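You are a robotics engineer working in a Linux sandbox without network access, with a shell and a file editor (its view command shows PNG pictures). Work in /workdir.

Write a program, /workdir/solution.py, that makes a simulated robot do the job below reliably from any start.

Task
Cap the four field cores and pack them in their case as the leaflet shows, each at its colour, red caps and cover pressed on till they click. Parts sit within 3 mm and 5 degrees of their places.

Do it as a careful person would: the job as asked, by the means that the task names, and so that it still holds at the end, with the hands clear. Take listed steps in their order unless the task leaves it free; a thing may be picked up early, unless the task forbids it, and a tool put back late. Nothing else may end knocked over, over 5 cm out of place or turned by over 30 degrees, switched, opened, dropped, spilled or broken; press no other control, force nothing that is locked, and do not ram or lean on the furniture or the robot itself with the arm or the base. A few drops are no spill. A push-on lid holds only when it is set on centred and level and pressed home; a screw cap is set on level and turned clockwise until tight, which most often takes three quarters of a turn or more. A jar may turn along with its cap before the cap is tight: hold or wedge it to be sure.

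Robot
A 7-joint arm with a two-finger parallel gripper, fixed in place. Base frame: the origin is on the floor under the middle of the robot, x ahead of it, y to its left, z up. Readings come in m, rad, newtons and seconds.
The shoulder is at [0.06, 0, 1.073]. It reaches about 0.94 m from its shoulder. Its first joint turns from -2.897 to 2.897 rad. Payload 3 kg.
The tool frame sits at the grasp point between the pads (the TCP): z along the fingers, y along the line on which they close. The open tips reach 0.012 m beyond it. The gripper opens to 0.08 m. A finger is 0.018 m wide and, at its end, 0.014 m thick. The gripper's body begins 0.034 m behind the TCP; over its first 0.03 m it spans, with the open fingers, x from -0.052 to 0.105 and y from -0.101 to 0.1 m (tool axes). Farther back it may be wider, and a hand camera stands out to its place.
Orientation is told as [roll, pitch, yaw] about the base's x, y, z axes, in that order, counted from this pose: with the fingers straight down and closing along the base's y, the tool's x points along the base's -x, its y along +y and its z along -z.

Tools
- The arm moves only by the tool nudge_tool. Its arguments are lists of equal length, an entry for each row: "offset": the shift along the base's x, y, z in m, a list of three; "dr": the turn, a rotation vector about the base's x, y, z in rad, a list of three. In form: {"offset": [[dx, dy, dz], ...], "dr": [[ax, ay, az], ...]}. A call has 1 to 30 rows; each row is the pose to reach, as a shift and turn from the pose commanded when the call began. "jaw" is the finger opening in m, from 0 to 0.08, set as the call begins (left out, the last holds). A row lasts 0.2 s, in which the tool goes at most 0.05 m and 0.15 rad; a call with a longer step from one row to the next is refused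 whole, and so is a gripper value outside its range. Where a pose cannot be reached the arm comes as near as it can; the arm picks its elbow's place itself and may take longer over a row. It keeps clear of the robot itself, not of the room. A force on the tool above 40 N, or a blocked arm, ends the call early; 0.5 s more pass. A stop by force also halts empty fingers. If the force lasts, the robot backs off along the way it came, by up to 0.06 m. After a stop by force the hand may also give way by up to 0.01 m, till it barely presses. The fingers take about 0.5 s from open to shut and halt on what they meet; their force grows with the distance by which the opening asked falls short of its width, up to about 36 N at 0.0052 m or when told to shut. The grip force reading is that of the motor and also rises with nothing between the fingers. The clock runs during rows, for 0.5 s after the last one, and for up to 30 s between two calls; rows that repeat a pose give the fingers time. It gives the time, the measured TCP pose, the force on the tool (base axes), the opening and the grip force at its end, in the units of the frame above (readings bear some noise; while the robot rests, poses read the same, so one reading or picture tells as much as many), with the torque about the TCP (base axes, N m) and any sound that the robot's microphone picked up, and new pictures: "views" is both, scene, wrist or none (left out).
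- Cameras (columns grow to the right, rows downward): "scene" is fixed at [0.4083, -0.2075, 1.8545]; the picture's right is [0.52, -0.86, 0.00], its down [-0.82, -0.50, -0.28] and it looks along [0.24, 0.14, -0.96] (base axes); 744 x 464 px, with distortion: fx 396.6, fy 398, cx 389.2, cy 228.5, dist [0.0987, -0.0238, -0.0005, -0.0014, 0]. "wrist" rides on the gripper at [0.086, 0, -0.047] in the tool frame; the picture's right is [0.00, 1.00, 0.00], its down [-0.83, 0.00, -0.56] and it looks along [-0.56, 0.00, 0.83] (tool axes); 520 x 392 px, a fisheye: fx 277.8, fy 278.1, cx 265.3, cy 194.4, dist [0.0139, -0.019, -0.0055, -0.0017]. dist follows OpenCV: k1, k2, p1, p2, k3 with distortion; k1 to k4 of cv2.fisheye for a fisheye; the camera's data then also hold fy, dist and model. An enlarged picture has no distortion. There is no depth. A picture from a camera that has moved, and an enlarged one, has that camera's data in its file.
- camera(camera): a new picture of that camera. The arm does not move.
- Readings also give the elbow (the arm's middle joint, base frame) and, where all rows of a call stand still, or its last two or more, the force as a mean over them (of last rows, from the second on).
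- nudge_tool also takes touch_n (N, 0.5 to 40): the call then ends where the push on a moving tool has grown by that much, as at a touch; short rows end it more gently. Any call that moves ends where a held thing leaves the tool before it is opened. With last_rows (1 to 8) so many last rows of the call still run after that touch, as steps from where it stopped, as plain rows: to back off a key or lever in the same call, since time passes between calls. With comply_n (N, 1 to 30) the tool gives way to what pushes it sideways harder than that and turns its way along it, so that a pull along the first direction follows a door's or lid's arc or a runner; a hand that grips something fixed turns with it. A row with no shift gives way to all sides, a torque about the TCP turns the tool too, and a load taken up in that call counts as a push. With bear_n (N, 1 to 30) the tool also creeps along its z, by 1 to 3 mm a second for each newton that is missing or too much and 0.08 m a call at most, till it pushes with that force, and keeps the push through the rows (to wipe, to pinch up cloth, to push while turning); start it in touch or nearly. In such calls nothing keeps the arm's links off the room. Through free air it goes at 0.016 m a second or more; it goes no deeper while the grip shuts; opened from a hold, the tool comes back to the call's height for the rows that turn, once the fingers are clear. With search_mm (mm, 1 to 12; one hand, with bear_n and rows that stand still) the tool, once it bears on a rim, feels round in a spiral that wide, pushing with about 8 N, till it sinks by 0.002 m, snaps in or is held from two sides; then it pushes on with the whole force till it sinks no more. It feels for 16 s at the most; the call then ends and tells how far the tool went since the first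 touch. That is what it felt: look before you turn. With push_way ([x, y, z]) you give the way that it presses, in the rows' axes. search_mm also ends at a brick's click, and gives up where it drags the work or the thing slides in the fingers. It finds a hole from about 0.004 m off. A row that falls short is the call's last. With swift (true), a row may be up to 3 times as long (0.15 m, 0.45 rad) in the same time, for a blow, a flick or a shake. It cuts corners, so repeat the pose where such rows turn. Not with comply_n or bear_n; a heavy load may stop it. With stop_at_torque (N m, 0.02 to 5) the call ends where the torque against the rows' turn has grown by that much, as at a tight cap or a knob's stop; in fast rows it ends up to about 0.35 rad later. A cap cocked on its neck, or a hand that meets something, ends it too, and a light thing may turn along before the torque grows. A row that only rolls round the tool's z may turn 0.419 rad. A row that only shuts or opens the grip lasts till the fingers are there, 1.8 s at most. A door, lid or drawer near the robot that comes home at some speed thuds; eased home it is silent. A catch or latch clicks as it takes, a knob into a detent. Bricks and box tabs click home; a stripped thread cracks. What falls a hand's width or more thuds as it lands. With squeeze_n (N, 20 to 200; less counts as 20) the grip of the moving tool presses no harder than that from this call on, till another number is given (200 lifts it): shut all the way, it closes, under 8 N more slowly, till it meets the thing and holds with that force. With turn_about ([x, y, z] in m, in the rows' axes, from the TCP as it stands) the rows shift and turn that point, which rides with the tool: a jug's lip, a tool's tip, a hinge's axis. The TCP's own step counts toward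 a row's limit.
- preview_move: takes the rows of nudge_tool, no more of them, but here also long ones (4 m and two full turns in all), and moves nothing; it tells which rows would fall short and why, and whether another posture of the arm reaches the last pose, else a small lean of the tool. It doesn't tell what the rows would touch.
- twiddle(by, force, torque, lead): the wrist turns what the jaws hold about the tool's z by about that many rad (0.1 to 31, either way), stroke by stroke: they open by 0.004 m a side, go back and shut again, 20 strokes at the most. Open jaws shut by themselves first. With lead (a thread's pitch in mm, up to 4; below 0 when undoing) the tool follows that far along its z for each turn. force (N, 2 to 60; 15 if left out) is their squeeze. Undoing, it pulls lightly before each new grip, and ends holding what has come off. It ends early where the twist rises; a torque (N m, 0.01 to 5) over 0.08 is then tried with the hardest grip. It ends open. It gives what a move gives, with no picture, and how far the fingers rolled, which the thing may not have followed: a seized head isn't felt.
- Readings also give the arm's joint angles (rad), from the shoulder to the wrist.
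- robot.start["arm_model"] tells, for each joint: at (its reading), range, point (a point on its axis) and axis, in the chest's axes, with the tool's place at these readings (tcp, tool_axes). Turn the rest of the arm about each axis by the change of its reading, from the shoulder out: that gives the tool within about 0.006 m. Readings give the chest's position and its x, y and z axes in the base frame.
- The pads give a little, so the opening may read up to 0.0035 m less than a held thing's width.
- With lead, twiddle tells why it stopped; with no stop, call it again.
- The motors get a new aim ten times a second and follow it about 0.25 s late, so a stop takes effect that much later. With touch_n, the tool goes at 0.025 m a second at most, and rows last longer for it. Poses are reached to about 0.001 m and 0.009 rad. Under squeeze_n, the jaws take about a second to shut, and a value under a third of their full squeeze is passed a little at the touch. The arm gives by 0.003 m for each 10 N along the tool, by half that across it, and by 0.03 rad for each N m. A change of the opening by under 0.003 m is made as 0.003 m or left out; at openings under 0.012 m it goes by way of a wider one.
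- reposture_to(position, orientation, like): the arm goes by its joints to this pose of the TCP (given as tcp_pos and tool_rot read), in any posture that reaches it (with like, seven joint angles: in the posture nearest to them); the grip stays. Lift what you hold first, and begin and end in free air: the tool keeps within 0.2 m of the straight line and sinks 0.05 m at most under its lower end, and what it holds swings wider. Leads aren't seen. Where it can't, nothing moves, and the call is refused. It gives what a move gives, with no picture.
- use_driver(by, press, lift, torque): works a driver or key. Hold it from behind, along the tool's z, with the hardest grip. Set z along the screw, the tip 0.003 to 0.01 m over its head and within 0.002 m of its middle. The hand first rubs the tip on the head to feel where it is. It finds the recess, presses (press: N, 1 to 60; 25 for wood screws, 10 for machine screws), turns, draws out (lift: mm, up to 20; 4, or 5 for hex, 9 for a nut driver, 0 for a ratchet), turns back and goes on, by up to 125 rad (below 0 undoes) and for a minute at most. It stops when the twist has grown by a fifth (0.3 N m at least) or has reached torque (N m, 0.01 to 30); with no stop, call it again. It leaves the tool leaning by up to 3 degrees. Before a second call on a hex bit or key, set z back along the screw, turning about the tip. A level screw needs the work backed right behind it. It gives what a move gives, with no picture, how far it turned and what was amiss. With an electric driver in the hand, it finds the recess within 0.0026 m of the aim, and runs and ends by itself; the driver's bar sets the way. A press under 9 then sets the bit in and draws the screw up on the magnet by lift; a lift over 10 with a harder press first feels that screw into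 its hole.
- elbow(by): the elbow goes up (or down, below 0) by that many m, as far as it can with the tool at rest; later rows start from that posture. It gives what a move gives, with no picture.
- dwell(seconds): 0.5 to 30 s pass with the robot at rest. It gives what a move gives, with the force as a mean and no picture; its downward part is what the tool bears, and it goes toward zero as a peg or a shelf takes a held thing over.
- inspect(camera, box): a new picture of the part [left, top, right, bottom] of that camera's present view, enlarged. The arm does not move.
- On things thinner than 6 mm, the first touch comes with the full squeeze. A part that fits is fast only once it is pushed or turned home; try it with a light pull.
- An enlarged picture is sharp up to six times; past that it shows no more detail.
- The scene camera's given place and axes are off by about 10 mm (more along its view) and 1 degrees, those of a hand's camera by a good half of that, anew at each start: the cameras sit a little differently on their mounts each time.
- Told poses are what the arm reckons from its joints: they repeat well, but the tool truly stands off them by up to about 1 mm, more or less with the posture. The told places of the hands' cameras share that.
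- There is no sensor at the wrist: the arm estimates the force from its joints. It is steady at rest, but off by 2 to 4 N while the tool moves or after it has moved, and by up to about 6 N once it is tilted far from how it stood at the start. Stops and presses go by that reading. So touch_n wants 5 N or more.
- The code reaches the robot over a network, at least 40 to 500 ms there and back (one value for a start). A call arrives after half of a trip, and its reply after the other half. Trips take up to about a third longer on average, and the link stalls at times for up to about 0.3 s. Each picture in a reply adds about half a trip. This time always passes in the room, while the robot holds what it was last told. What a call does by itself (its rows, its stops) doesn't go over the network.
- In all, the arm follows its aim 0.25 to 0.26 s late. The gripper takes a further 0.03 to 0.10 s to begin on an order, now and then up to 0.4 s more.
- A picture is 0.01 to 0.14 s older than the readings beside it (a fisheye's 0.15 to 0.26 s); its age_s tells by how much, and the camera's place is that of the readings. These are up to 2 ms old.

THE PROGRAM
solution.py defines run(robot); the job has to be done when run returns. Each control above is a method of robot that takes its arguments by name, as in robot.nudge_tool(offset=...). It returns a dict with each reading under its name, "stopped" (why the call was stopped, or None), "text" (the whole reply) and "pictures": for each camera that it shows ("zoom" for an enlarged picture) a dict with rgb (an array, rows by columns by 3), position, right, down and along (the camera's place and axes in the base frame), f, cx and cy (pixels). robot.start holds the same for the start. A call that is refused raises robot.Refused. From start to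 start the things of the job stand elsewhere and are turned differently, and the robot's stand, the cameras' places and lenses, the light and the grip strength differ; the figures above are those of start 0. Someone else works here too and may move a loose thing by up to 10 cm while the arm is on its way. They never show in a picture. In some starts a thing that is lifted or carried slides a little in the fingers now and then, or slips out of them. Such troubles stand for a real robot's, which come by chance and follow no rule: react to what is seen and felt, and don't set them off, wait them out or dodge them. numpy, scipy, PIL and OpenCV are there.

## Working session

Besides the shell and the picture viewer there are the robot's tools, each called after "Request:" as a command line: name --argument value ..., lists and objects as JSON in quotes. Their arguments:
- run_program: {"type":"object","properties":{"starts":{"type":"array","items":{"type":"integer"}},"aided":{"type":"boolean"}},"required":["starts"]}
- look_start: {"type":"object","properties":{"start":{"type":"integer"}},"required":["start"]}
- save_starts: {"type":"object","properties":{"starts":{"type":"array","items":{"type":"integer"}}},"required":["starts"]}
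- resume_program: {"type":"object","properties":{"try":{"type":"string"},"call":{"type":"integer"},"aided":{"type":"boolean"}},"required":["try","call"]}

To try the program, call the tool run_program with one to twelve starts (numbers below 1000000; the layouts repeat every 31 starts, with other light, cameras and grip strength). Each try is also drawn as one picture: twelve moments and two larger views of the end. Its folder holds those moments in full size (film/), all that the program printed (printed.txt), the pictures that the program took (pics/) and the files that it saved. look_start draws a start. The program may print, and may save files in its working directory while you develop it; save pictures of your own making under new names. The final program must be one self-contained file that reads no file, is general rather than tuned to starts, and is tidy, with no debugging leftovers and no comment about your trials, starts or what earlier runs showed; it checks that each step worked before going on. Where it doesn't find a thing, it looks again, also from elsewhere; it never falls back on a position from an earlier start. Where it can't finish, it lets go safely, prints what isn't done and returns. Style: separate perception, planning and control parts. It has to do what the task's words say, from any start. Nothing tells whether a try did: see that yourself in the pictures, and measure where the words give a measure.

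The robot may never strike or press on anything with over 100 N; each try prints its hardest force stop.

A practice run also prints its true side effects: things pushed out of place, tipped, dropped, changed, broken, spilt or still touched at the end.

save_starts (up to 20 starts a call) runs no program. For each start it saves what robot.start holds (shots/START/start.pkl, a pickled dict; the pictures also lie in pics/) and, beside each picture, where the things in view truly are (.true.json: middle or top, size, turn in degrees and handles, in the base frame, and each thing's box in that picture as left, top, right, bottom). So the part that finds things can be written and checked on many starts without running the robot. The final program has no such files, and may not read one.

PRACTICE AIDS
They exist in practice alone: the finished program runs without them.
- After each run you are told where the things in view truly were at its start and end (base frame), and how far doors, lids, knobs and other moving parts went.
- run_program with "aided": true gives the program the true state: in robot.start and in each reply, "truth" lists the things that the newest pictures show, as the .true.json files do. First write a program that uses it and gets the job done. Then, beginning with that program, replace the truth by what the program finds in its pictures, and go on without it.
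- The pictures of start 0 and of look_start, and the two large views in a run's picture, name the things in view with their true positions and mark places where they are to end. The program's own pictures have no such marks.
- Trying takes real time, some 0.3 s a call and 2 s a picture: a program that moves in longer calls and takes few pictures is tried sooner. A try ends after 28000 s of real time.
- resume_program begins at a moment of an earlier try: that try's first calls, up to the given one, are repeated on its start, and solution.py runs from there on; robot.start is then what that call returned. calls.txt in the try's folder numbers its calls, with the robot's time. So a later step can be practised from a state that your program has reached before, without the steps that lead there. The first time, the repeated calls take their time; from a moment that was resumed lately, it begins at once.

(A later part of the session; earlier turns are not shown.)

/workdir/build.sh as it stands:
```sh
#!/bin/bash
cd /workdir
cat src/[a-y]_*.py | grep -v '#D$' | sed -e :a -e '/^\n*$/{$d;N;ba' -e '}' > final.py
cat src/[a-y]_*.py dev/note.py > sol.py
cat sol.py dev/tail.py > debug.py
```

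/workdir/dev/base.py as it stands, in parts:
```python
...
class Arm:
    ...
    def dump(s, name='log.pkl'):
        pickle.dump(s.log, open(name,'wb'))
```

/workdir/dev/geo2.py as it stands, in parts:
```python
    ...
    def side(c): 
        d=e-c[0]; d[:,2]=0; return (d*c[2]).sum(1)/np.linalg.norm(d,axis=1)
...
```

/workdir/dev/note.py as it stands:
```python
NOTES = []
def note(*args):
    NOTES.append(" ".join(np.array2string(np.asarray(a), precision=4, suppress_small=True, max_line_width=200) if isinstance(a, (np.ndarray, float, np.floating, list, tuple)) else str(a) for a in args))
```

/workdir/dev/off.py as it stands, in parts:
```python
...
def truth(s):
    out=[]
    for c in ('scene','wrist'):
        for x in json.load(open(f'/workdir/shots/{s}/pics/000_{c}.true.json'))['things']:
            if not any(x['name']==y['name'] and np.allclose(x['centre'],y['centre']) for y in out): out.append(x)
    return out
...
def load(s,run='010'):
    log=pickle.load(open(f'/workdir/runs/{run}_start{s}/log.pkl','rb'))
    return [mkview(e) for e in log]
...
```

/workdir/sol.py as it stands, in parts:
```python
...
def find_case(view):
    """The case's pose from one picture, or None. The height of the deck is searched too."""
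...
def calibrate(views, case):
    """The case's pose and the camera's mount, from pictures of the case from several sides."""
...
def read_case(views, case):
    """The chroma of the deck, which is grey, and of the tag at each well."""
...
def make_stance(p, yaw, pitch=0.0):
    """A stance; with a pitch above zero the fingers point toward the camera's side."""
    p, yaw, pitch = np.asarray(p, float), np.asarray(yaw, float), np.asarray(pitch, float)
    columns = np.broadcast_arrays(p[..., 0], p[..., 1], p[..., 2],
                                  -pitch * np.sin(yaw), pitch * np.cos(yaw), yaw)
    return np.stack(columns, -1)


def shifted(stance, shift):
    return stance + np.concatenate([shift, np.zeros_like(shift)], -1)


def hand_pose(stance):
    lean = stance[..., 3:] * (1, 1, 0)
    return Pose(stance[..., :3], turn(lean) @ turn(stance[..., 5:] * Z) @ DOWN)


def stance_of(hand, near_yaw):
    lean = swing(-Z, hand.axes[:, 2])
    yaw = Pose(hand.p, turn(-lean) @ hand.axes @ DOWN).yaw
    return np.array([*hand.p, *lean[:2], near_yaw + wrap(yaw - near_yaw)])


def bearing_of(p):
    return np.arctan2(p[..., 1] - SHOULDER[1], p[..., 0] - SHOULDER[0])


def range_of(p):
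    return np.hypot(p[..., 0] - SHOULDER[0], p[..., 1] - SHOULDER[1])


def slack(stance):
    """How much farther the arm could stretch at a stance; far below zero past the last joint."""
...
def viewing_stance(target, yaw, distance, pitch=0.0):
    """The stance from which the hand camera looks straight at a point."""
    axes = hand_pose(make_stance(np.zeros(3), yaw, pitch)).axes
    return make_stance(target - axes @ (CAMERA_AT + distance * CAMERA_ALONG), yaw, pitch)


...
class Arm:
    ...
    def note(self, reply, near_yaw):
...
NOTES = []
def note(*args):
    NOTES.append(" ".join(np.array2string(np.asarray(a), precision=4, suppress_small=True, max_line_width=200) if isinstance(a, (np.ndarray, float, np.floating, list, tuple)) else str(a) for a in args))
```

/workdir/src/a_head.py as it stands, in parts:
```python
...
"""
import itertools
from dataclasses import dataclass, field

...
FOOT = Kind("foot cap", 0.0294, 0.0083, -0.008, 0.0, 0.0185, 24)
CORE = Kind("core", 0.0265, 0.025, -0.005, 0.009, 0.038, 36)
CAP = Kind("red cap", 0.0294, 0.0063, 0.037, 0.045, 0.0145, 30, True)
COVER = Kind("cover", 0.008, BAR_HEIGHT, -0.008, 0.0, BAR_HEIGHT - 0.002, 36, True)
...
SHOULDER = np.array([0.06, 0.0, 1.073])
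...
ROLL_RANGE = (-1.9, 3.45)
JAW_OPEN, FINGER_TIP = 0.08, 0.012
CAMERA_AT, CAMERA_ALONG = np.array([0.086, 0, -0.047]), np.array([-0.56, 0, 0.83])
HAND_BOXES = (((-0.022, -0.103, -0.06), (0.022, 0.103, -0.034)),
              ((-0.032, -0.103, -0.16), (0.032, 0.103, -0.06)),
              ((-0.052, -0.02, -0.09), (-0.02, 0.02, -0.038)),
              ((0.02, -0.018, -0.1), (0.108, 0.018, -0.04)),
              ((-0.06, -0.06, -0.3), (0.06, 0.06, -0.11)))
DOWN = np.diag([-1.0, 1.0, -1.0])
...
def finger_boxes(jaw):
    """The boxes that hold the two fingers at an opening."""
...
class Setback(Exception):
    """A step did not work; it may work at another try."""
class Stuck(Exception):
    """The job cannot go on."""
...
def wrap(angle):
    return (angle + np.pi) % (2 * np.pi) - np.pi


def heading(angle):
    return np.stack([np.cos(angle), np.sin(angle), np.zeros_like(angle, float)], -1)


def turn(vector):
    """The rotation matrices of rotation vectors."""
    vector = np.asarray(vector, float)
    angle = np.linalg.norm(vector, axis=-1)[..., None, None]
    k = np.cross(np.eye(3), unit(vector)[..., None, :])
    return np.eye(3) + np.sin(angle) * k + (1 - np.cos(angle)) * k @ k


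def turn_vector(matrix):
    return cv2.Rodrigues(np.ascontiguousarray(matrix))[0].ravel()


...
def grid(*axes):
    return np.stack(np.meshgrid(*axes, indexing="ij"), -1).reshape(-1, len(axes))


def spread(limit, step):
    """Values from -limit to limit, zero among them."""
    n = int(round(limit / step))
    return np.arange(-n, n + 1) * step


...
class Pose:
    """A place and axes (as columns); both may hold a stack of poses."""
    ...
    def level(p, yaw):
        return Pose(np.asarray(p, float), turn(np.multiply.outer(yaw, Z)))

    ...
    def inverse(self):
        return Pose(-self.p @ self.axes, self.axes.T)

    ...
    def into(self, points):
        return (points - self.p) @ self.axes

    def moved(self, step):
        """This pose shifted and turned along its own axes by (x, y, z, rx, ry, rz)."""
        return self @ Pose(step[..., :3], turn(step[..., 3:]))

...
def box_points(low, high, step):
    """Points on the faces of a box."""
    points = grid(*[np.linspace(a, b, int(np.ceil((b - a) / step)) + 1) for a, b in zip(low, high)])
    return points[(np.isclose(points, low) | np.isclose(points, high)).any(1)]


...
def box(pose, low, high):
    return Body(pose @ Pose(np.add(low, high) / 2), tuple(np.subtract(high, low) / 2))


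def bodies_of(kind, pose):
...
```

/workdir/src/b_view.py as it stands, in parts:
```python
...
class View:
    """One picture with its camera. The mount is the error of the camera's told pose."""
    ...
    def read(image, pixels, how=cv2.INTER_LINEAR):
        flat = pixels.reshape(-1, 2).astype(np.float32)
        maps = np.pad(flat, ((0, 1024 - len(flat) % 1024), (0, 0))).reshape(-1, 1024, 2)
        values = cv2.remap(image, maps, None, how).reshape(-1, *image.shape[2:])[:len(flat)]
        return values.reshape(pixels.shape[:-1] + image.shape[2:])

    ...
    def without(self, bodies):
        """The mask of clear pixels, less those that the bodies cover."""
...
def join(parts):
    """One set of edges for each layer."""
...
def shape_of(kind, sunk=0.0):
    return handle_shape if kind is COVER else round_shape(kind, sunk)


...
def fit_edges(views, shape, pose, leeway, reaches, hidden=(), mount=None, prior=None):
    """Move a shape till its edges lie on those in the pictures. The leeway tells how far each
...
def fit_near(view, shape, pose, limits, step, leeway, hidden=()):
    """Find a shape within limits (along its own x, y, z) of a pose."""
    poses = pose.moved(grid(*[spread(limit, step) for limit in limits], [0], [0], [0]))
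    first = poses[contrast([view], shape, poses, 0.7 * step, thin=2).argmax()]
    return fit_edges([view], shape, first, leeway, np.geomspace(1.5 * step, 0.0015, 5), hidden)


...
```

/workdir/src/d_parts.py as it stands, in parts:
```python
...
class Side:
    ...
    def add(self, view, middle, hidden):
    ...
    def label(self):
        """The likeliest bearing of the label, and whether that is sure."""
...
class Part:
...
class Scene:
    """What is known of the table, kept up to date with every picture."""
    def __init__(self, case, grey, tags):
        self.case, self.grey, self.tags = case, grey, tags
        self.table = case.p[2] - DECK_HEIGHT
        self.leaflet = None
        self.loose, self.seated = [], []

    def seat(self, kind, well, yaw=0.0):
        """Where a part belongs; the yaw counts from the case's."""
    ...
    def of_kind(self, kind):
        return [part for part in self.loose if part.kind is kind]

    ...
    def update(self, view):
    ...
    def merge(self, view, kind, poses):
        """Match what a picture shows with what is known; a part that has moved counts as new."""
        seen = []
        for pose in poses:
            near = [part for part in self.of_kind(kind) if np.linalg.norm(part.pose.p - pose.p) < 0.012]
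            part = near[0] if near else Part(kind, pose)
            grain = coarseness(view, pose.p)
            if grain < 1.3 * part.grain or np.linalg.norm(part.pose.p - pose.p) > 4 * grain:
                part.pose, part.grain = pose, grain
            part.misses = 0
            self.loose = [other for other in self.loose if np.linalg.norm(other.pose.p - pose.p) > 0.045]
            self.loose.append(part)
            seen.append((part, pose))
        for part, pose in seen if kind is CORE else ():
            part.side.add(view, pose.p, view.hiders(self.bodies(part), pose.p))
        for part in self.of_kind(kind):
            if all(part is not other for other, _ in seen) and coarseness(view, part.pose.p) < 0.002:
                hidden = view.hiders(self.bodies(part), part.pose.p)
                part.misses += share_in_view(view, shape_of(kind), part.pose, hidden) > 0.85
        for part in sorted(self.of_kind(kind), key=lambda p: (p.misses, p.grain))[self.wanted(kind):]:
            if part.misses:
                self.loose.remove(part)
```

```bash
cd /workdir && cat >> src/d_parts.py <<'EOF'
def measure_held(view, kind, pose):
    """The pose of a held part that may have slid in the fingers, or None."""
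    shape = shape_of(kind)
    leeway = (0.01, 0.001, 0.01, 0.005, 0.05, 0.005) if kind is COVER else (0.01, 0.01, 0.01, 0.03, 0.03, 0)
    fit = fit_edges([view], shape, pose, leeway, (0.003, 0.002, 0.0015, 0.001))
    if fit.support < 0.8:
        wide = fit_near(view, shape, pose, (0.014, 0.014, 0.014), 0.002, (0.01,) * 3 + (0.15, 0.15, leeway[5]))
        fit = max(fit, wide, key=lambda f: f.support)
    note("held", kind.name, (pose.inverse() @ fit.pose).p, fit.pose.tilt, fit.support, fit.count) #D
    return fit.pose if fit.support > 0.6 else None


def measure_case(view, case, bodies):
    """The case's pose as this picture has it, which takes out the arm's error at this spot."""
    fit = fit_edges([view], case_shape, case, (0.001, 0.001, 0.001, 0, 0, 0.003), (0.003, 0.002, 0.001), bodies)
    note("case", case.into(fit.pose.p), fit.support, fit.count) #D
    return fit.pose if fit.support > 0.7 and fit.count > 40 else case


def measure_seated(view, kind, seat):
    """The pose of a part that lies at or on its seat, or None."""
    shape = shape_of(kind, kind.rim - kind.seat if kind in (FOOT, CORE) else 0)
    leeway = (0.002, 0.002, 0.002, 0.02, 0.02, 0.02 if kind is COVER else 0)
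    fit = fit_edges([view], shape, seat, leeway, (0.003, 0.002, 0.0015, 0.001))
    note("seated", kind.name, seat.into(fit.pose.p), fit.pose.tilt, fit.support, fit.count) #D
    return fit.pose if fit.support > 0.55 else None


EOF
python3 - <<'EOF'
p='src/d_parts.py'; s=open(p).read()
s=s.replace('''        self.loose, self.seated = [], []
''','''        self.loose, self.seated = [], []
        self.ground = [case.p]      # points that are known to lie over the table
''')
s=s.replace('''            self.loose.append(part)
''','''            self.loose.append(part)
            self.ground.append(pose.p)
''')
open(p,'w').write(s)
p='src/a_head.py'; s=open(p).read()
s=s.replace('import itertools\n','import functools\nimport itertools\n')
open(p,'w').write(s)
EOF
cat > src/h_plan.py <<'EOF'
def with_yaw_in_range(stance):
    """The same pose, with its yaw as near as can be to the middle of the last joint's range."""
    middle = bearing_of(stance) + np.mean(ROLL_RANGE)
    return np.concatenate([stance[..., :5], (middle + wrap(stance[..., 5] - middle))[..., None]], -1)


def within_reach(stance):
    """A stance, brought toward the arm's middle range till the arm reaches it."""
    stance = with_yaw_in_range(stance)
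    bearing = bearing_of(stance)
    stance[5] = bearing + np.clip(stance[5] - bearing, ROLL_RANGE[0] + 0.05, ROLL_RANGE[1] - 0.05)
    ways = shifted(stance, np.linspace(0, 1, 40)[:, None] * (0.5 - range_of(stance)) * heading(bearing))
    return ways[(slack(ways) > 0.01).argmax()]


# ======================================================================================
# Planning: room for the hand, grasps, places and routes
# ======================================================================================

@functools.lru_cache(maxsize=None)
def hand_skin(jaw):
    """Points on the hand, in the tool frame; denser toward the finger tips."""
    return np.concatenate([box_points(low, high, 0.006 - 0.13 * min(high[2], 0))
                           for low, high in (*finger_boxes(jaw), *HAND_BOXES)])


def room(stances, points, bodies, table, enough=0.02):
    """For each stance, the least distance of the points to the bodies, and to the table for
    those behind the fingers; far below zero where the arm does not reach."""
    least = np.full(len(stances), -1.0)
    reached = slack(stances) > 0.002
    if reached.any():
        cloud = hand_pose(stances[reached]).out(points)
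        distance = np.where(points[:, 2] < -0.035, cloud[..., 2] - table, enough)
        for body in bodies:
            near = cloud[..., 2] < body.skin(1).max(0)[2] + enough
            distance[near] = np.minimum(distance[near], body.distance(cloud[near]))
        least[reached] = np.minimum(distance.min(1), enough)
    return least


def opening(kind, margin):
    return min(JAW_OPEN, 2 * kind.radius + 2 * margin)


def best_of(stances, rooms, cost, what):
    """The stance with the most room, less its cost."""
    best = np.argmax(rooms - cost)
    note("best", what, stances[best], rooms[best]) #D
    if rooms[best] < -0.002:
        raise Setback(f"there is no room to {what}")
    return stances[best]


def upright_grasps(part):
    """The stances that take a part from straight above."""
    yaws = part.pose.yaw + (np.array([0, np.pi]) if part.kind is COVER else spread(np.pi, np.pi / 36)[1:])
    return with_yaw_in_range(make_stance(part.pose.p + (part.kind.grip - part.kind.half) * Z, yaws))


def leaning_grasps(part):
    """The stances that take a far part with the hand leaning outward, a little short of its middle."""
    kind, bearing = part.kind, bearing_of(part.pose.p)
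    ahead = part.pose.yaw + wrap(2 * (bearing - part.pose.yaw)) / 2 if kind is COVER else bearing
    asides = [0] if kind is COVER else spread(0.6, 0.15)
    lean, aside, flip, short = grid(np.arange(0.05, 0.8, 0.05), asides, (0, 1), (0, 0.004, 0.008)).T
    tips = 0.0025 if kind is FOOT else kind.grip - FINGER_TIP
    height = tips + FINGER_TIP * np.cos(lean) + 0.0095 * np.sin(lean) - kind.half
    p = part.pose.p + height[:, None] * Z - short[:, None] * heading(ahead + aside)
    stances = with_yaw_in_range(make_stance(p, ahead + aside + np.pi * flip, lean * (2 * flip - 1)))
    return stances, 0.02 * lean + 0.5 * short - 0.3 * np.minimum(slack(stances), 0.012)


def stance_for(held, pose, near_yaw):
    """The stance that brings a held part to a pose."""
    return stance_of(pose @ held.inverse(), near_yaw)


def plan_grasp(scene, part, seat, yaw_now):
    """The stance in which to take a part, and whether it can go from there to its seat. Cores
    and the cover have to end at their seat's yaw, so the room at the seat counts for them too."""
    kind, bodies = part.kind, scene.bodies(part)
    points = hand_skin(opening(kind, 0.008))
    stances = upright_grasps(part)
    rooms = room(stances, points, bodies, scene.table)
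    if rooms.max() < 0.002:
        leaning, cost = leaning_grasps(part)
        lean_rooms = room(leaning, points, bodies, scene.table)
        if lean_rooms.max() > rooms.max() + 0.003:
            cost = cost + 0.001 * abs(leaning[:, 5] - yaw_now)
            return best_of(leaning, lean_rooms, cost, f"take a {kind.name}"), False
    if kind is CORE:
        ends = with_yaw_in_range(make_stance(seat.p + (kind.grip - kind.half) * Z,
                                             stances[:, 5] + seat.yaw - part.pose.yaw))
        end_rooms = room(ends, hand_skin(opening(kind, 0.004)), bodies, scene.table)
        if np.minimum(rooms, end_rooms).max() < 0.002:
            return best_of(stances, rooms, 0, f"take a {kind.name}"), False
        rooms = np.minimum(rooms, end_rooms)
    cost = 0.002 * abs(stances[:, 5] - yaw_now) + 0.004 * near_joint_end(stances)
    return best_of(stances, rooms, cost, f"take a {kind.name}"), True


def near_joint_end(stances):
    roll = stances[:, 5] - bearing_of(stances)
    return (roll < ROLL_RANGE[0] + 0.15) | (roll > ROLL_RANGE[1] - 0.15)


def placements(scene, kind, held, poses):
    """The stances that bring a held part to each of some poses, and the room at each."""
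    stances = with_yaw_in_range(np.array([stance_for(held, poses[i], 0.0) for i in range(len(poses.p))]))
    return stances, room(stances, hand_skin(opening(kind, 0.004)), scene.bodies(), scene.table)


def plan_seating(scene, kind, held, seat):
    """The stance in which to seat a held part; the camera likes to look along the row."""
    yaws = {CORE: [0.0], COVER: [0.0, np.pi]}.get(kind, spread(np.pi, np.pi / 24)[1:])
    stances, rooms = placements(scene, kind, held, seat.moved(grid([0], [0], [0], [0], [0], yaws)))
    cost = 0.004 * (abs(wrap(stances[:, 5] - scene.case.yaw - np.pi)) + near_joint_end(stances))
    return best_of(stances, np.minimum(rooms, 0.008), cost, f"seat a {kind.name}")


def plan_parking(scene, kind, held, pose):
    """The stance in which to set a held part on a free spot of the table, in easy reach."""
    ground = cv2.convexHull(np.float32(scene.ground)[:, :2].copy())
    spots = grid(pose.p[0] + spread(0.4, 0.02), pose.p[1] + spread(0.4, 0.02), [scene.table + kind.half])
    spots = spots[(range_of(spots) < 0.77) & (range_of(spots) > 0.4)]
    spots = spots[[cv2.pointPolygonTest(ground, tuple(spot[:2]), True) > -0.005 for spot in spots]]
    skin = np.concatenate([body.skin() for body in bodies_of(kind, Pose.level(np.zeros(3), pose.yaw))])
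    free = np.min([body.distance(spots[:, None] + skin).min(1) for body in scene.bodies()], 0)
    merit = 10 * np.minimum(free, 0.035) - np.linalg.norm(spots - pose.p, axis=1)
    for spot in spots[free > 0.005][np.argsort(-merit[free > 0.005])[:30]]:
        turns = np.zeros(1) if kind is COVER else spread(1.2, 0.3)
        stances, rooms = placements(scene, kind, held, Pose.level(spot + 0 * turns[:, None], pose.yaw + turns))
        if rooms.max() > 0.008:
            return best_of(stances, rooms, 0.003 * abs(turns), "park")
    raise Setback(f"there is no room to set down a {kind.name}")


def plan_side_view(scene, part, bearing):
    """A stance from which the camera sees a core's side at about this bearing."""
    around, askew, height = grid(spread(0.9, 0.15), spread(0.6, 0.2), (0.16, 0.2)).T
    yaw = bearing + around + askew + np.pi
    camera = part.pose.p + height[:, None] * (0.82 * heading(bearing + around) + Z)
    stances = with_yaw_in_range(make_stance(camera - CAMERA_AT @ np.swapaxes(turn(yaw[:, None] * Z) @ DOWN, 1, 2), yaw))
    cost = 0.01 * around ** 2 + 0.005 * askew ** 2 + 0.05 * height
    return best_of(stances, room(stances, hand_skin(JAW_OPEN), scene.bodies(), scene.table), cost, "look")


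def survey_stances(case, round_number):
    """Stances that show the whole table; each round looks from a little elsewhere."""
    shift, askew = ((0, 0), (-0.1, 0.7), (0.06, -0.7))[round_number % 3]
    return [within_reach(viewing_stance(case.out([x, y + shift, 0]), case.yaw + np.pi / 2 + yaw + askew, 0.43, 0.27))
            for x, y, yaw in ((-0.36, 0.04, 0.2), (0, 0.14, 0), (0.36, 0.04, -0.2))]


def calibration_stances(case):
    """Stances round the case that differ in place, distance, yaw and pitch."""
    return [within_reach(viewing_stance(case.out([x, y, 0]), case.yaw + np.pi / 2 + yaw, distance, pitch))
            for x, y, yaw, distance, pitch in ((0.04, 0, -1.2, 0.27, 0), (-0.1, 0, 0, 0.27, 0),
                                               (0.1, 0, 0, 0.25, 0.2), (-0.03, 0, 1.57, 0.2, 0),
                                               (0, 0.02, 1.57, 0.3, 0.3), (0, 0, 3.0, 0.27, 0.3))]


def search_stances(start):
    """High stances from which to look for the case, nearest first."""
    bearings = sorted(spread(2.2, 0.55), key=lambda b: abs(b - bearing_of(start)) + 0.6 * abs(b))
    return [make_stance(SHOULDER + 0.45 * heading(np.float64(b)) + 0.08 * Z, b, 0.15) for b in bearings]


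def plan_route(scene, start, goal, points):
    """The corners of the lowest way with room all along: up, across (if need be bent toward
    the robot) and down."""
    bodies, best = scene.bodies(), (-np.inf, None)
    lowest = max(start[2], goal[2])
    for height, bend in grid(lowest + np.arange(0, max(1.1 - lowest, 0.01), 0.01), (0, 0.1)):
        a, b = (shifted(end, (height - end[2]) * Z) for end in (start, goal))
        middle = (a + b) / 2
        corners = [a, shifted(middle, -bend * heading(bearing_of(middle))), b] if bend else [a, b]
        way = np.concatenate([np.linspace(p, q, 2 + int(np.linalg.norm((q - p) * (1, 1, 1, 0.1, 0.1, 0.1)) / 0.02))
                              for p, q in zip(corners, corners[1:])])
        least = min(room(way, points, bodies, scene.table).min(),
                    hand_pose(a).out(points)[:, 2].min() - scene.table)
        if least > best[0] + 1e-4:
            best = (least, corners)
        if least > 0.018:
            break
    note("route", best[0], best[1][0][2], len(best[1])) #D
    return [*best[1], goal]


EOF
cat > src/m_arm.py <<'EOF'
# ======================================================================================
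# Control
# ======================================================================================

class Arm:
    """Moves the hand, takes its pictures and keeps its last readings."""

    def __init__(self, robot):
        self.robot = robot
        self.mount = np.zeros(6)
        self.snaps = 0
        self.take_readings(robot.start, 0.0)

    def take_readings(self, reply, near_yaw):
        roll, pitch, yaw = reply["tool_rot"]
        self.hand = Pose(np.array(reply["tcp_pos"], float),
                         turn(yaw * Z) @ turn(pitch * Y) @ turn(roll * X) @ DOWN)
        self.stance = stance_of(self.hand, near_yaw)
        self.width = reply["width"]
        self.force = np.array(reply.get("mean force") or reply["wrist_force"], float)
        self.listen(reply)

    def listen(self, reply):
        self.snaps += any(word in str(reply.get("heard")) for word in ("snap", "click"))

    def send(self, stances, **options):
        """One call through these stances, counted from where the hand stands. True if it ran
        to its end."""
        hands = hand_pose(np.asarray(stances))
        reply = self.robot.nudge_tool(
            offset=(hands.p - self.hand.p).tolist(),
            dr=[turn_vector(axes @ self.hand.axes.T).tolist() for axes in hands.axes], **options)
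        self.take_readings(reply, (self.stance[5] + stances[-1][5]) / 2)
        return not reply["stopped"]

    def go(self, goal, step=0.045, **options):
        """Go straight to a stance, easing in and out. True unless something stopped the hand."""
        change = goal - self.stance
        rows = int(np.ceil(1.5 * max(np.linalg.norm(change[:3]) / step,
                                     (abs(change[5]) + np.hypot(*change[3:5])) / 0.14, 0.1)))
        t = np.minimum(np.arange(1, rows + 2) / rows, 1)
        way = self.stance + (t * t * (3 - 2 * t))[:, None] * change
        size = 30 if abs(change[5]) < 2.7 else 20
        return all(self.send(part, **options) for part in np.array_split(way, -(-len(way) // size)))

    def rise(self, height, **options):
        return self.go(shifted(self.stance, height * Z), step=0.025, **options)

    def feel_toward(self, goal, step, force, **options):
        """Go slowly to a stance. True if the hand got there without a touch."""
        rows = int(np.ceil(np.linalg.norm((goal - self.stance)[:3]) / step)) + 1
        way = np.linspace(self.stance, goal, rows + 1)[1:]
        return all(self.send(part, touch_n=force, **options) for part in np.array_split(way, -(-rows // 30)))

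    def set_jaw(self, jaw, **options):
        self.send([self.stance] * 4, jaw=float(jaw), **options)

    def bear(self, force, rows, **options):
        """Press straight down with a force."""
        self.send([self.stance] * rows, bear_n=force, push_way=[0, 0, -1], **options)

    def look(self, window=None):
        """A picture from the hand camera, whole or a window enlarged, with the hand masked."""
        if window is None:
            reply = self.robot.camera(camera="wrist")
        else:
            reply = self.robot.inspect(camera="wrist", box=list(window))
        self.listen(reply)
        view = View(reply["pictures"]["wrist" if window is None else "zoom"], self.mount)
        view.clear = view.without([box(self.hand, np.subtract(low, 0.001), np.add(high, 0.001))
                                   for low, high in (*finger_boxes(self.width), HAND_BOXES[0])])
        return view


EOF
cat > src/p_job.py <<'EOF'
# ======================================================================================
# The job
# ======================================================================================

NEAR_WINDOW, WIDE_WINDOW = (115, 90, 415, 390), (100, 35, 430, 365)
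HOVER = 0.022       # height of a part over its rim while it is measured
ATTEMPTS = 8


class Packer:
    """Joins perception, planning and control into the steps of the leaflet."""

    def __init__(self, robot):
        self.arm = Arm(robot)
        self.scene = None
        self.kind = None        # the sort of the part in the hand
        self.held = None        # and its pose in the tool frame
        self.surveys = 0

    # Getting to know the table

    def search_case(self):
        arm = self.arm
        arm.rise(max(1.12 - arm.stance[2], 0))
        for stance in search_stances(arm.stance):
            arm.go(stance)
            case = find_case(arm.look())
            if case:
                arm.go(survey_stances(case, 0)[1])
                view = arm.look()
                case = find_case(view)
            if case:
                return case, view
        raise Stuck("the case is nowhere to be seen")

    def set_up(self):
        """Find the case, learn how the camera sits on the hand, and find the parts."""
        arm = self.arm
        for _ in range(3):
            case, first = self.search_case()
            views = [first]
            for stance in (*survey_stances(case, 0)[::2], *calibration_stances(case)):
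                arm.go(stance)
                views.append(arm.look())
            try:
                fit = calibrate(views, case)
                break
            except Setback as setback:
                print(f"Looking again: {setback}.")
        else:
            raise Stuck("the case could not be measured")
        note("calibrated", fit.pose.p, fit.pose.yaw, fit.mount, fit.support) #D
        arm.mount = fit.mount
        self.scene = Scene(fit.pose, *read_case(views, fit.pose))
        for view in views:
            self.scene.update(view)

    def observe(self, stance):
        self.travel(stance)
        self.scene.update(self.arm.look())

    def survey(self):
        self.surveys += 1
        for stance in survey_stances(self.scene.case, self.surveys):
            self.observe(stance)

    # Moving

    def holds(self):
        return abs(self.arm.width - 2 * self.kind.radius) < 0.0045

    def check_grip(self):
        if self.kind and not self.holds():
            kind, self.kind = self.kind, None
            self.arm.set_jaw(JAW_OPEN)
            raise Setback(f"a {kind.name} slipped out of the fingers")

    def travel(self, goal):
        arm = self.arm
        points = hand_skin(JAW_OPEN)
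        if self.kind:
            points = np.concatenate([points, *[body.skin() for body in bodies_of(self.kind, self.held)]])
        for corner in plan_route(self.scene, arm.stance, goal, points):
            if np.linalg.norm(corner - arm.stance) > 0.002:
                arrived = arm.go(corner, step=0.035 if self.kind else 0.045)
                self.check_grip()
                if not arrived:
                    raise Setback("the hand was stopped on its way")

    # Taking a part

    def choose(self, kind, well):
        """The part for a place: the nearest cap, or the core of the well's colour."""
        scene = self.scene
        for _ in range(8):
            parts = sorted((part for part in scene.of_kind(kind) if part.misses < 2),
                           key=lambda part: range_of(part.pose.p))
            if kind is CORE:
                parts = [part for want in (well, None) for part in parts if part.side.well(scene.tags) == want]
            if not parts:
                self.survey()
                continue
            if kind is not CORE:
                return parts[0]
            bearing, sure = parts[0].side.label()
            note("label", parts[0].pose.p, parts[0].side.well(scene.tags), bearing, sure) #D
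            if sure and parts[0].side.well(scene.tags) == well:
                return parts[0]
            self.observe(plan_side_view(scene, parts[0], bearing))
        raise Setback(f"no fitting {kind.name} is to be seen")

    def approach(self, part, seat):
        """Come over a part and look at it once more. Gives the grasp and whether it will do
        for seating the part."""
        arm, scene, kind = self.arm, self.scene, part.kind
        for looked in (False, True):
            if kind is CORE:
                part.pose = Pose.level(part.pose.p, part.side.label()[0] + np.pi / 2)
            grasp, direct = plan_grasp(scene, part, seat, arm.stance[5])
            over = shifted(grasp, (0.085 if kind is COVER else 2 * kind.half - kind.grip + 0.065) * Z)
            if not looked:
                self.observe(over)
                if part.misses or part not in scene.loose:
                    part.misses = 2
                    raise Setback(f"a {kind.name} is not where it was")
        if np.linalg.norm(over - arm.stance) > 0.02:
            self.travel(over)
        return grasp, direct

    def take(self, part, grasp):
        arm, kind = self.arm, part.kind
        arm.go(shifted(grasp, 0.032 * Z), jaw=opening(kind, 0.008))
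        if not arm.feel_toward(grasp, 0.004, 7) and arm.stance[2] > grasp[2] + 0.003:
            arm.rise(0.06, jaw=JAW_OPEN)
            raise Setback(f"the fingers met something over a {kind.name}")
        arm.set_jaw(0, squeeze_n=kind.squeeze)
        self.kind, self.held = kind, arm.hand.inverse() @ part.pose
        note("took", self.held.p, arm.width) #D
        self.held.p[1] = 0
        if not self.holds():
            self.let_go()
            raise Setback(f"the fingers missed a {kind.name}")
        self.scene.loose.remove(part)

    def let_go(self):
        self.arm.set_jaw(opening(self.kind, 0.004))
        self.kind = None
        self.arm.rise(0.035)
        self.arm.rise(0.03, jaw=JAW_OPEN)

    def park(self):
        """Set the held part down on a free spot."""
        arm, kind = self.arm, self.kind
        stance = plan_parking(self.scene, kind, self.held, arm.hand @ self.held)
        self.travel(shifted(stance, 0.014 * Z))
        arm.feel_toward(shifted(stance, -0.002 * Z), 0.002, 5)
        part = Part(kind, Pose.level([*(arm.hand @ self.held).p[:2], self.scene.table + kind.half],
                                     (arm.hand @ self.held).yaw))
        self.let_go()
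        self.scene.loose.append(part)

    # Seating a part

    def align(self, well, yaw):
        """Measure the held part and the case in one picture till the part hangs over its seat.
        Gives the seat."""
        arm, scene, kind = self.arm, self.scene, self.kind
        for _ in range(4):
            view = arm.look(NEAR_WINDOW)
            pose = measure_held(view, kind, arm.hand @ self.held)
            if pose is None or pose.tilt > 0.3:
                raise Setback(f"a {kind.name} sits badly in the fingers")
            self.held = arm.hand.inverse() @ pose
            case = scene.case
            if kind is not COVER:
                stacks = [body for part in scene.seated for body in part.bodies()]
                case = measure_case(view, case, stacks + bodies_of(kind, pose))
            seat = case @ scene.case.inverse() @ scene.seat(kind, well, yaw)
            over = shifted(stance_for(self.held, seat, arm.stance[5]), (kind.rim - kind.seat + HOVER) * Z)
            change = over - arm.stance
            note("align", change) #D
            if np.linalg.norm(change[:3]) < 0.004 and np.linalg.norm(change[3:]) < 0.05:
                return seat
            arm.go(over)
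            self.check_grip()
        raise Setback(f"a {kind.name} does not keep still in the fingers")

    def insert(self, seat):
        """Lower the held part into its seat, feeling for the hole if it meets the rim."""
        arm, kind = self.arm, self.kind
        home = stance_for(self.held, seat, arm.stance[5])
        over = shifted(home, (kind.rim - kind.seat + 0.005) * Z)
        arm.go(over, step=0.01)
        if np.linalg.norm((over - arm.stance)[:2]) > 0.0003:
            arm.go(over)
        self.check_grip()
        arm.feel_toward(shifted(home, -0.003 * Z), 0.002, 6)
        note("touch", (arm.stance - home), arm.force) #D
        if arm.stance[2] > home[2] + 0.0045:
            self.check_grip()
            arm.bear(8, 5, search_mm=4)
            note("search", (arm.stance - home), arm.force) #D
        self.check_grip()
        return arm.stance[2] < home[2] + 0.0045

    def press(self, snaps):
        """Press the held part till it has clicked."""
        arm = self.arm
        for force in (24, 30):
            arm.bear(force, 8)
            note("press", arm.stance, arm.force, arm.snaps - snaps) #D
            arm.rise(0.0003 * max(arm.force[2] - 3, 0))
            if arm.snaps > snaps:
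                return True
        return False

    def seat(self, well):
        arm, scene, kind = self.arm, self.scene, self.kind
        stance = plan_seating(scene, kind, self.held, scene.seat(kind, well))
        yaw = (hand_pose(stance) @ self.held).yaw - scene.case.yaw
        over = shifted(stance, (kind.rim - kind.seat + HOVER) * Z)
        self.travel(over)
        snaps = arm.snaps
        for _ in range(3):
            seat = self.align(well, yaw)
            if self.insert(seat) and (not kind.snaps or self.press(snaps)):
                break
            arm.go(shifted(arm.stance, (over[2] - arm.stance[2]) * Z), step=0.01)
            self.check_grip()
        else:
            raise Setback(f"a {kind.name} does not go home")
        self.let_go()
        pose = measure_seated(arm.look(WIDE_WINDOW), kind, seat)
        if pose is None or np.linalg.norm(pose.p - seat.p) > 0.003 or pose.tilt > 0.07:
            raise Setback(f"a {kind.name} does not sit right")
        scene.seated.append(Part(kind, seat))

    def install(self, kind, well):
        for _ in range(ATTEMPTS):
            try:
                if self.kind:
                    self.park()
                part = self.choose(kind, well)
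                grasp, direct = self.approach(part, self.scene.seat(kind, well))
                self.take(part, grasp)
                if direct:
                    return self.seat(well)
            except Setback as setback:
                note("SETBACK", setback) #D
                print(f"Trying again: {setback}.")
        raise Stuck(f"a {kind.name} could not be put in its place")

    def withdraw(self):
        """Let go safely of whatever is held, and take the hand clear."""
        if self.kind:
            try:
                self.park()
            except Setback:
                pass
        self.arm.rise(max(1.0 - self.arm.stance[2], 0))


def run(robot):
    packer = Packer(robot)
    steps = [(kind, well) for kind in (FOOT, CORE, CAP) for well in (3, 2, 1, 0)] + [(COVER, None)]
    try:
        packer.set_up()
        while steps:
            packer.install(*steps[0])
            steps.pop(0)
        print("The case is packed.")
    except (Stuck, robot.Refused) as reason:
        left = ", ".join(kind.name + ("" if well is None else f" {well + 1}") for kind, well in steps)
        print(f"Stopped: {reason}. Not done: {left}.")
    packer.withdraw()


EOF
cat > dev/tail.py <<'EOF'
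import pickle, time, traceback
_run = run
class Spy:
    def __init__(s, r): s.r = r; s.start = r.start; s.Refused = r.Refused; s.log = []; s.n = 0; s.last = r.start
    def __getattr__(s, k):
        def f(**kw):
            x = getattr(s.r, k)(**kw); s.n += 1
            if 'tcp_pos' in x: s.last = x
            opts = {a: b for a, b in kw.items() if a not in ('offset', 'dr', 'camera', 'push_way')}
            if k == 'nudge_tool':
                note(f"#{s.n} t{x['time']:.0f}", len(kw['offset']), opts, '->', x['tcp_pos'], np.round(x['tool_rot'], 3), 'w', x['width'], 'F', np.round(x['wrist_force'], 0), x.get('heard') or '', x['stopped'] or '')
            else:
                note(f"#{s.n}", k, 'pic', len(s.log), x.get('heard') or '')
            if x.get('pictures'):
                p = dict(list(x['pictures'].values())[0]); p['rgb'] = cv2.imencode('.png', p['rgb'])[1]
                s.log.append(dict(pic=p, hand=(ARMS[0].hand.p, ARMS[0].hand.axes), width=ARMS[0].width, mount=ARMS[0].mount, n=s.n))
            return x
        return f
ARMS = []
_init = Arm.__init__
def _spy_init(self, robot): _init(self, robot); ARMS[:] = [self]
Arm.__init__ = _spy_init
def run(robot):
    spy = Spy(robot); t0 = time.process_time()
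    try: _run(spy)
    except Exception: note(traceback.format_exc()); print(traceback.format_exc()[-600:])
    note('cpu', time.process_time() - t0)
    open('notes.txt', 'w').write('\n'.join(NOTES))
    pickle.dump(spy.log, open('log.pkl', 'wb'))
EOF
./build.sh; cat > dev/t9.py <<'EOF'
# offline planning check on all layouts from truth
from off import *
NM={'foot cap':FOOT,'field core':CORE,'top cap':CAP,'case cover':COVER}
for s in range(31):
    T=truth(s)
    for s2 in (s+31,):
        try: T+= [x for x in truth(s2) if not any(y['name']==x['name'] and np.allclose(x['centre'],y['centre'],atol=.002) for y in T)]
        except FileNotFoundError: pass
    cs=[x for x in T if x['name']=='core case']
    if cs: case=Pose.level(cs[0]['centre'],np.radians(cs[0]['yaw']))@Pose(np.array([0,.006,.012]))
    else:
        c=find_case(View(pickle.load(open(f'/workdir/shots/{s}/start.pkl','rb'))['pictures']['wrist'],np.zeros(6)))
        if c is None: print(s,'no case'); continue
        case=Pose.level([*c.p[:2],.764],c.yaw)
    sc=Scene(case,None,None)
    for x in T:
        if x['name'] in NM:
            k=NM[x['name']]; sc.loose.append(Part(k,Pose.level([*x['centre'][:2],.74+k.half],np.radians(x['yaw'])))); sc.ground.append(sc.loose[-1].pose.p)
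        if x['name']=='leaflet': sc.leaflet=Pose.level([*x['centre'][:2],.74],np.radians(x['yaw']))@Pose(-.093*Y)
    out=[]; cur=calibration_stances(case)[-1]; t0=time.time()
    for kind,well in [(k,w) for k in (FOOT,CORE,CAP) for w in (3,2,1,0)]+[(COVER,None)]:
        for _ in range(3):
            ps=sorted(sc.of_kind(kind),key=lambda p:range_of(p.pose.p))
            if not ps: out.append('none'); break
            p=ps[0]; NOTES.clear()
            try:
                g,direct=plan_grasp(sc,p,sc.seat(kind,well),cur[5]); r1=float(NOTES[-1].split()[-1])
                held=hand_pose(g).inverse()@p.pose; sc.loose.remove(p)
                e=plan_seating(sc,kind,held,sc.seat(kind,well)) if direct else plan_parking(sc,kind,held,p.pose); r2=float(NOTES[-1].split()[-1])
                pts=np.concatenate([hand_skin(JAW_OPEN),*[b.skin() for b in bodies_of(kind,held)]])
                rt=plan_route(sc,g,shifted(e,(.03 if direct else .014)*Z),pts); r3=float(NOTES[-1].split()[1])
            except Setback as x: out.append(str(x)); break
            cur=e
            if direct:
                sc.seated.append(Part(kind,hand_pose(e)@held)); out.append(f'{kind.name[:2]}{r1*1e3:.0f}/{r2*1e3:.0f}'+(f'/R{r3*1e3:.0f}' if r3<.018 else '')); break
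            sc.loose.append(Part(kind,hand_pose(e)@held)); out.append(f'[r{range_of(p.pose.p):.3f} lean{np.degrees(np.hypot(*g[3:5])):.0f} sh{1e3*np.linalg.norm((g[:3]-p.pose.p)[:2]):.0f} sl{slack(g)*1e3:.0f} {r1*1e3:.0f}'+(f'/R{r3*1e3:.0f}' if r3<.018 else '')+']')
    print(s,'L' if sc.leaflet else '-',' '.join(o for o in out if not (o[:2] in('fo','co','re') and int(o[2:].split('/')[0])>=10 and 'R' not in o and int(o.split('/')[1])>=8)),f'{time.time()-t0:.0f}s')
EOF
cd dev; python3 t9.py
```

```text
0 - fo20/-2 fo20/-2 fo20/-2 [r0.881 lean34 sh4 sl5 20] fo20/-2 re20/7 re20/7 re20/7 [r0.826 lean14 sh0 sl12 20] re20/7 4s
1 L fo20/-2 fo20/-2 fo20/-2 fo20/-2 re17/7 re20/7 re16/7 re20/7 2s
2 - fo20/-2 fo20/-2 fo20/-2 fo20/-2 re20/7 re20/7 re7/7 [r0.797 lean3 sh0 sl11 20] re20/7 4s
3 - fo20/-2 fo20/-2 fo20/-2 [r0.817 lean9 sh0 sl6 17] fo20/-2 re20/7 re20/7 re20/7 [r0.869 lean32 sh0 sl6 19] re20/7 4s
4 - fo15/-2 fo14/-2 fo20/-2 fo20/-2 re20/7 re20/7 re19/7 [r0.832 lean17 sh0 sl12 20] re20/7 3s
5 - fo20/-2 fo20/-2 fo20/-2 [r0.825 lean11 sh0 sl9 -1] fo20/-2 re20/7 re20/7 re20/7 re20/7 3s
6 - fo20/-2 fo20/-2 [r0.804 lean3 sh0 sl3 7] fo20/-2 [r0.825 lean14 sh0 sl13 20] fo20/-2 re20/7 re20/7 re20/7 [r0.878 lean34 sh0 sl4 20] re20/7 5s
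7 - fo18/-2 fo20/-2 fo20/-2 there is no room to take a foot cap re20/7 re20/7 re20/7 [r0.807 lean6 sh0 sl10 20] re20/7 4s
8 L fo20/-2 fo20/-2 fo10/-2 fo20/-2 re20/7 re20/7 re20/7 re20/7 2s
9 - fo20/-2 fo13/-2 fo20/-2 fo20/-2 re20/7 re20/7 re20/7 [r0.818 lean11 sh0 sl13 20] re20/7 4s
10 - fo20/-2 fo20/-2 fo17/-2 [r0.841 lean17 sh0 sl9 20] fo20/-2 re20/7 re20/7 re20/7 re20/7 3s
11 no case
12 - fo20/-2 fo20/-2 fo16/-2 [r0.806 lean6 sh0 sl11 20] fo20/-2 re20/7 re20/7 re6/7 [r0.829 lean14 sh0 sl12 20] re20/7 5s
13 - fo20/-2 fo20/-2 fo20/-2 fo20/-2 re20/7 re20/7 re20/7 [r0.853 lean23 sh0 sl10 20] re20/7 3s
14 - fo18/-2 fo20/-2 fo20/-2 fo20/-2 re20/7 re20/7 re11/7 re20/7 2s
15 - fo20/-2 fo20/-2 fo20/-2 [r0.801 lean6 sh0 sl13 20] fo20/-2 re20/7 re20/7 re0/7 re20/7 5s
16 - fo20/-2 fo20/-2 fo20/-2 [r0.839 lean17 sh0 sl11 20] fo20/-2 re19/7 re20/7 re20/7 [r0.827 lean14 sh0 sl8 5] re20/7 4s
17 - fo20/-2 fo20/-2 fo17/-2 fo16/-2 re20/7 re20/7 re20/7 re20/7 2s
18 L fo20/-2 fo20/-2 fo7/-2 [r0.825 lean14 sh0 sl13 20] fo20/-2 re20/7 re20/7 re20/7 re20/7 4s
19 - fo19/-2 fo20/-2 fo20/-2 fo20/-2 re20/7 re20/7 re20/7 re20/7 2s
20 - fo20/-2 fo20/-2 fo20/-2 there is no room to take a foot cap re20/7 re19/7 re20/7 re20/7 3s
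21 - fo18/-2 fo20/-2 fo20/-2 fo20/-2 re20/7 re20/7 re20/7 re20/7 2s
22 - fo20/-2 fo18/-2 fo20/-2 fo20/-2 re20/7 re20/7 re20/7 [r0.822 lean11 sh0 sl12 20] re20/7 3s
23 - fo14/-2 fo20/-2 fo16/-2 fo20/-2 re20/7 re20/7 [r0.808 lean9 sh0 sl13 20] re20/7 [r0.879 lean34 sh0 sl3 20] re20/7 4s
24 - fo20/-2 fo18/-2 fo5/-2 fo20/-2 re20/7 re20/7 re20/7 [r0.816 lean11 sh0 sl13 20] re20/7 3s
25 no case
26 - fo20/-2 fo20/-2 fo20/-2 [r0.872 lean34 sh0 sl4 20] fo16/-2 re20/7 re20/7 [r0.824 lean11 sh0 sl10 20] re20/7 there is no room to take a red cap 4s
27 - fo20/-2 fo20/-2 fo20/-2 [r0.824 lean11 sh0 sl7 14] fo20/-2 re20/7 re20/7 re20/7 re20/7 3s
28 - fo20/-2 fo20/-2 fo20/-2 fo20/-2 re20/7 re20/7 there is no room to take a red cap there is no room to take a red cap 5s
29 - fo12/-2 fo13/-2 fo20/-2 fo20/-2 re20/7 re20/7 re20/7 [r0.879 lean34 sh0 sl3 20] re20/7 2s
30 - fo20/-2 fo20/-2 fo20/-2 [r0.884 lean34 sh4 sl2 20] fo20/-2 re20/7 re20/7 there is no room to take a red cap there is no room to take a red cap 3s
```

```bash
cd /workdir/dev && cat > t10.py <<'EOF'
from off import *
NM={'foot cap':FOOT,'field core':CORE,'top cap':CAP,'case cover':COVER}
for s in range(31):
    T=truth(s)
    cv=[x for x in T if x['name']=='case cover']
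    if not cv: print(s,'no cover'); continue
    cover=Pose.level([*cv[0]['centre'][:2],.826],np.radians(cv[0]['yaw']))
    for x in T:
        if x['name'] in('foot cap','top cap'):
            p=np.array(x['centre']); d=bodies_of(COVER,cover)[0].distance(p)-.0294
            if range_of(p)>.79 and d<.1: print(s,x['name'],'range %.3f gap %.3f'%(range_of(p),d),cover.into(p)[:2].round(3),'radial vs cover y: %.0f'%np.degrees(wrap(bearing_of(p)-cover.yaw-np.pi/2)))
EOF
python3 t10.py
```

```text
0 top cap range 0.791 gap 0.051 [0.242 0.038] radial vs cover y: -17
3 foot cap range 0.817 gap 0.076 [-0.268  0.042] radial vs cover y: 15
3 top cap range 0.869 gap 0.099 [0.291 0.046] radial vs cover y: -24
5 foot cap range 0.825 gap 0.021 [-0.213  0.051] radial vs cover y: 21
6 foot cap range 0.804 gap 0.057 [-0.249 -0.005] radial vs cover y: 22
7 foot cap range 0.814 gap 0.020 [-0.211  0.026] radial vs cover y: 13
11 top cap range 0.798 gap 0.086 [ 0.277 -0.048] radial vs cover y: -30
16 top cap range 0.827 gap 0.048 [0.24  0.025] radial vs cover y: -17
23 top cap range 0.808 gap 0.084 [ 0.275 -0.027] radial vs cover y: -18
26 foot cap range 0.872 gap 0.092 [-0.283  0.04 ] radial vs cover y: 15
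26 top cap range 0.853 gap 0.039 [0.231 0.002] radial vs cover y: -20
27 foot cap range 0.824 gap 0.080 [-0.272  0.024] radial vs cover y: 18
30 top cap range 0.850 gap 0.041 [0.233 0.03 ] radial vs cover y: -13
```

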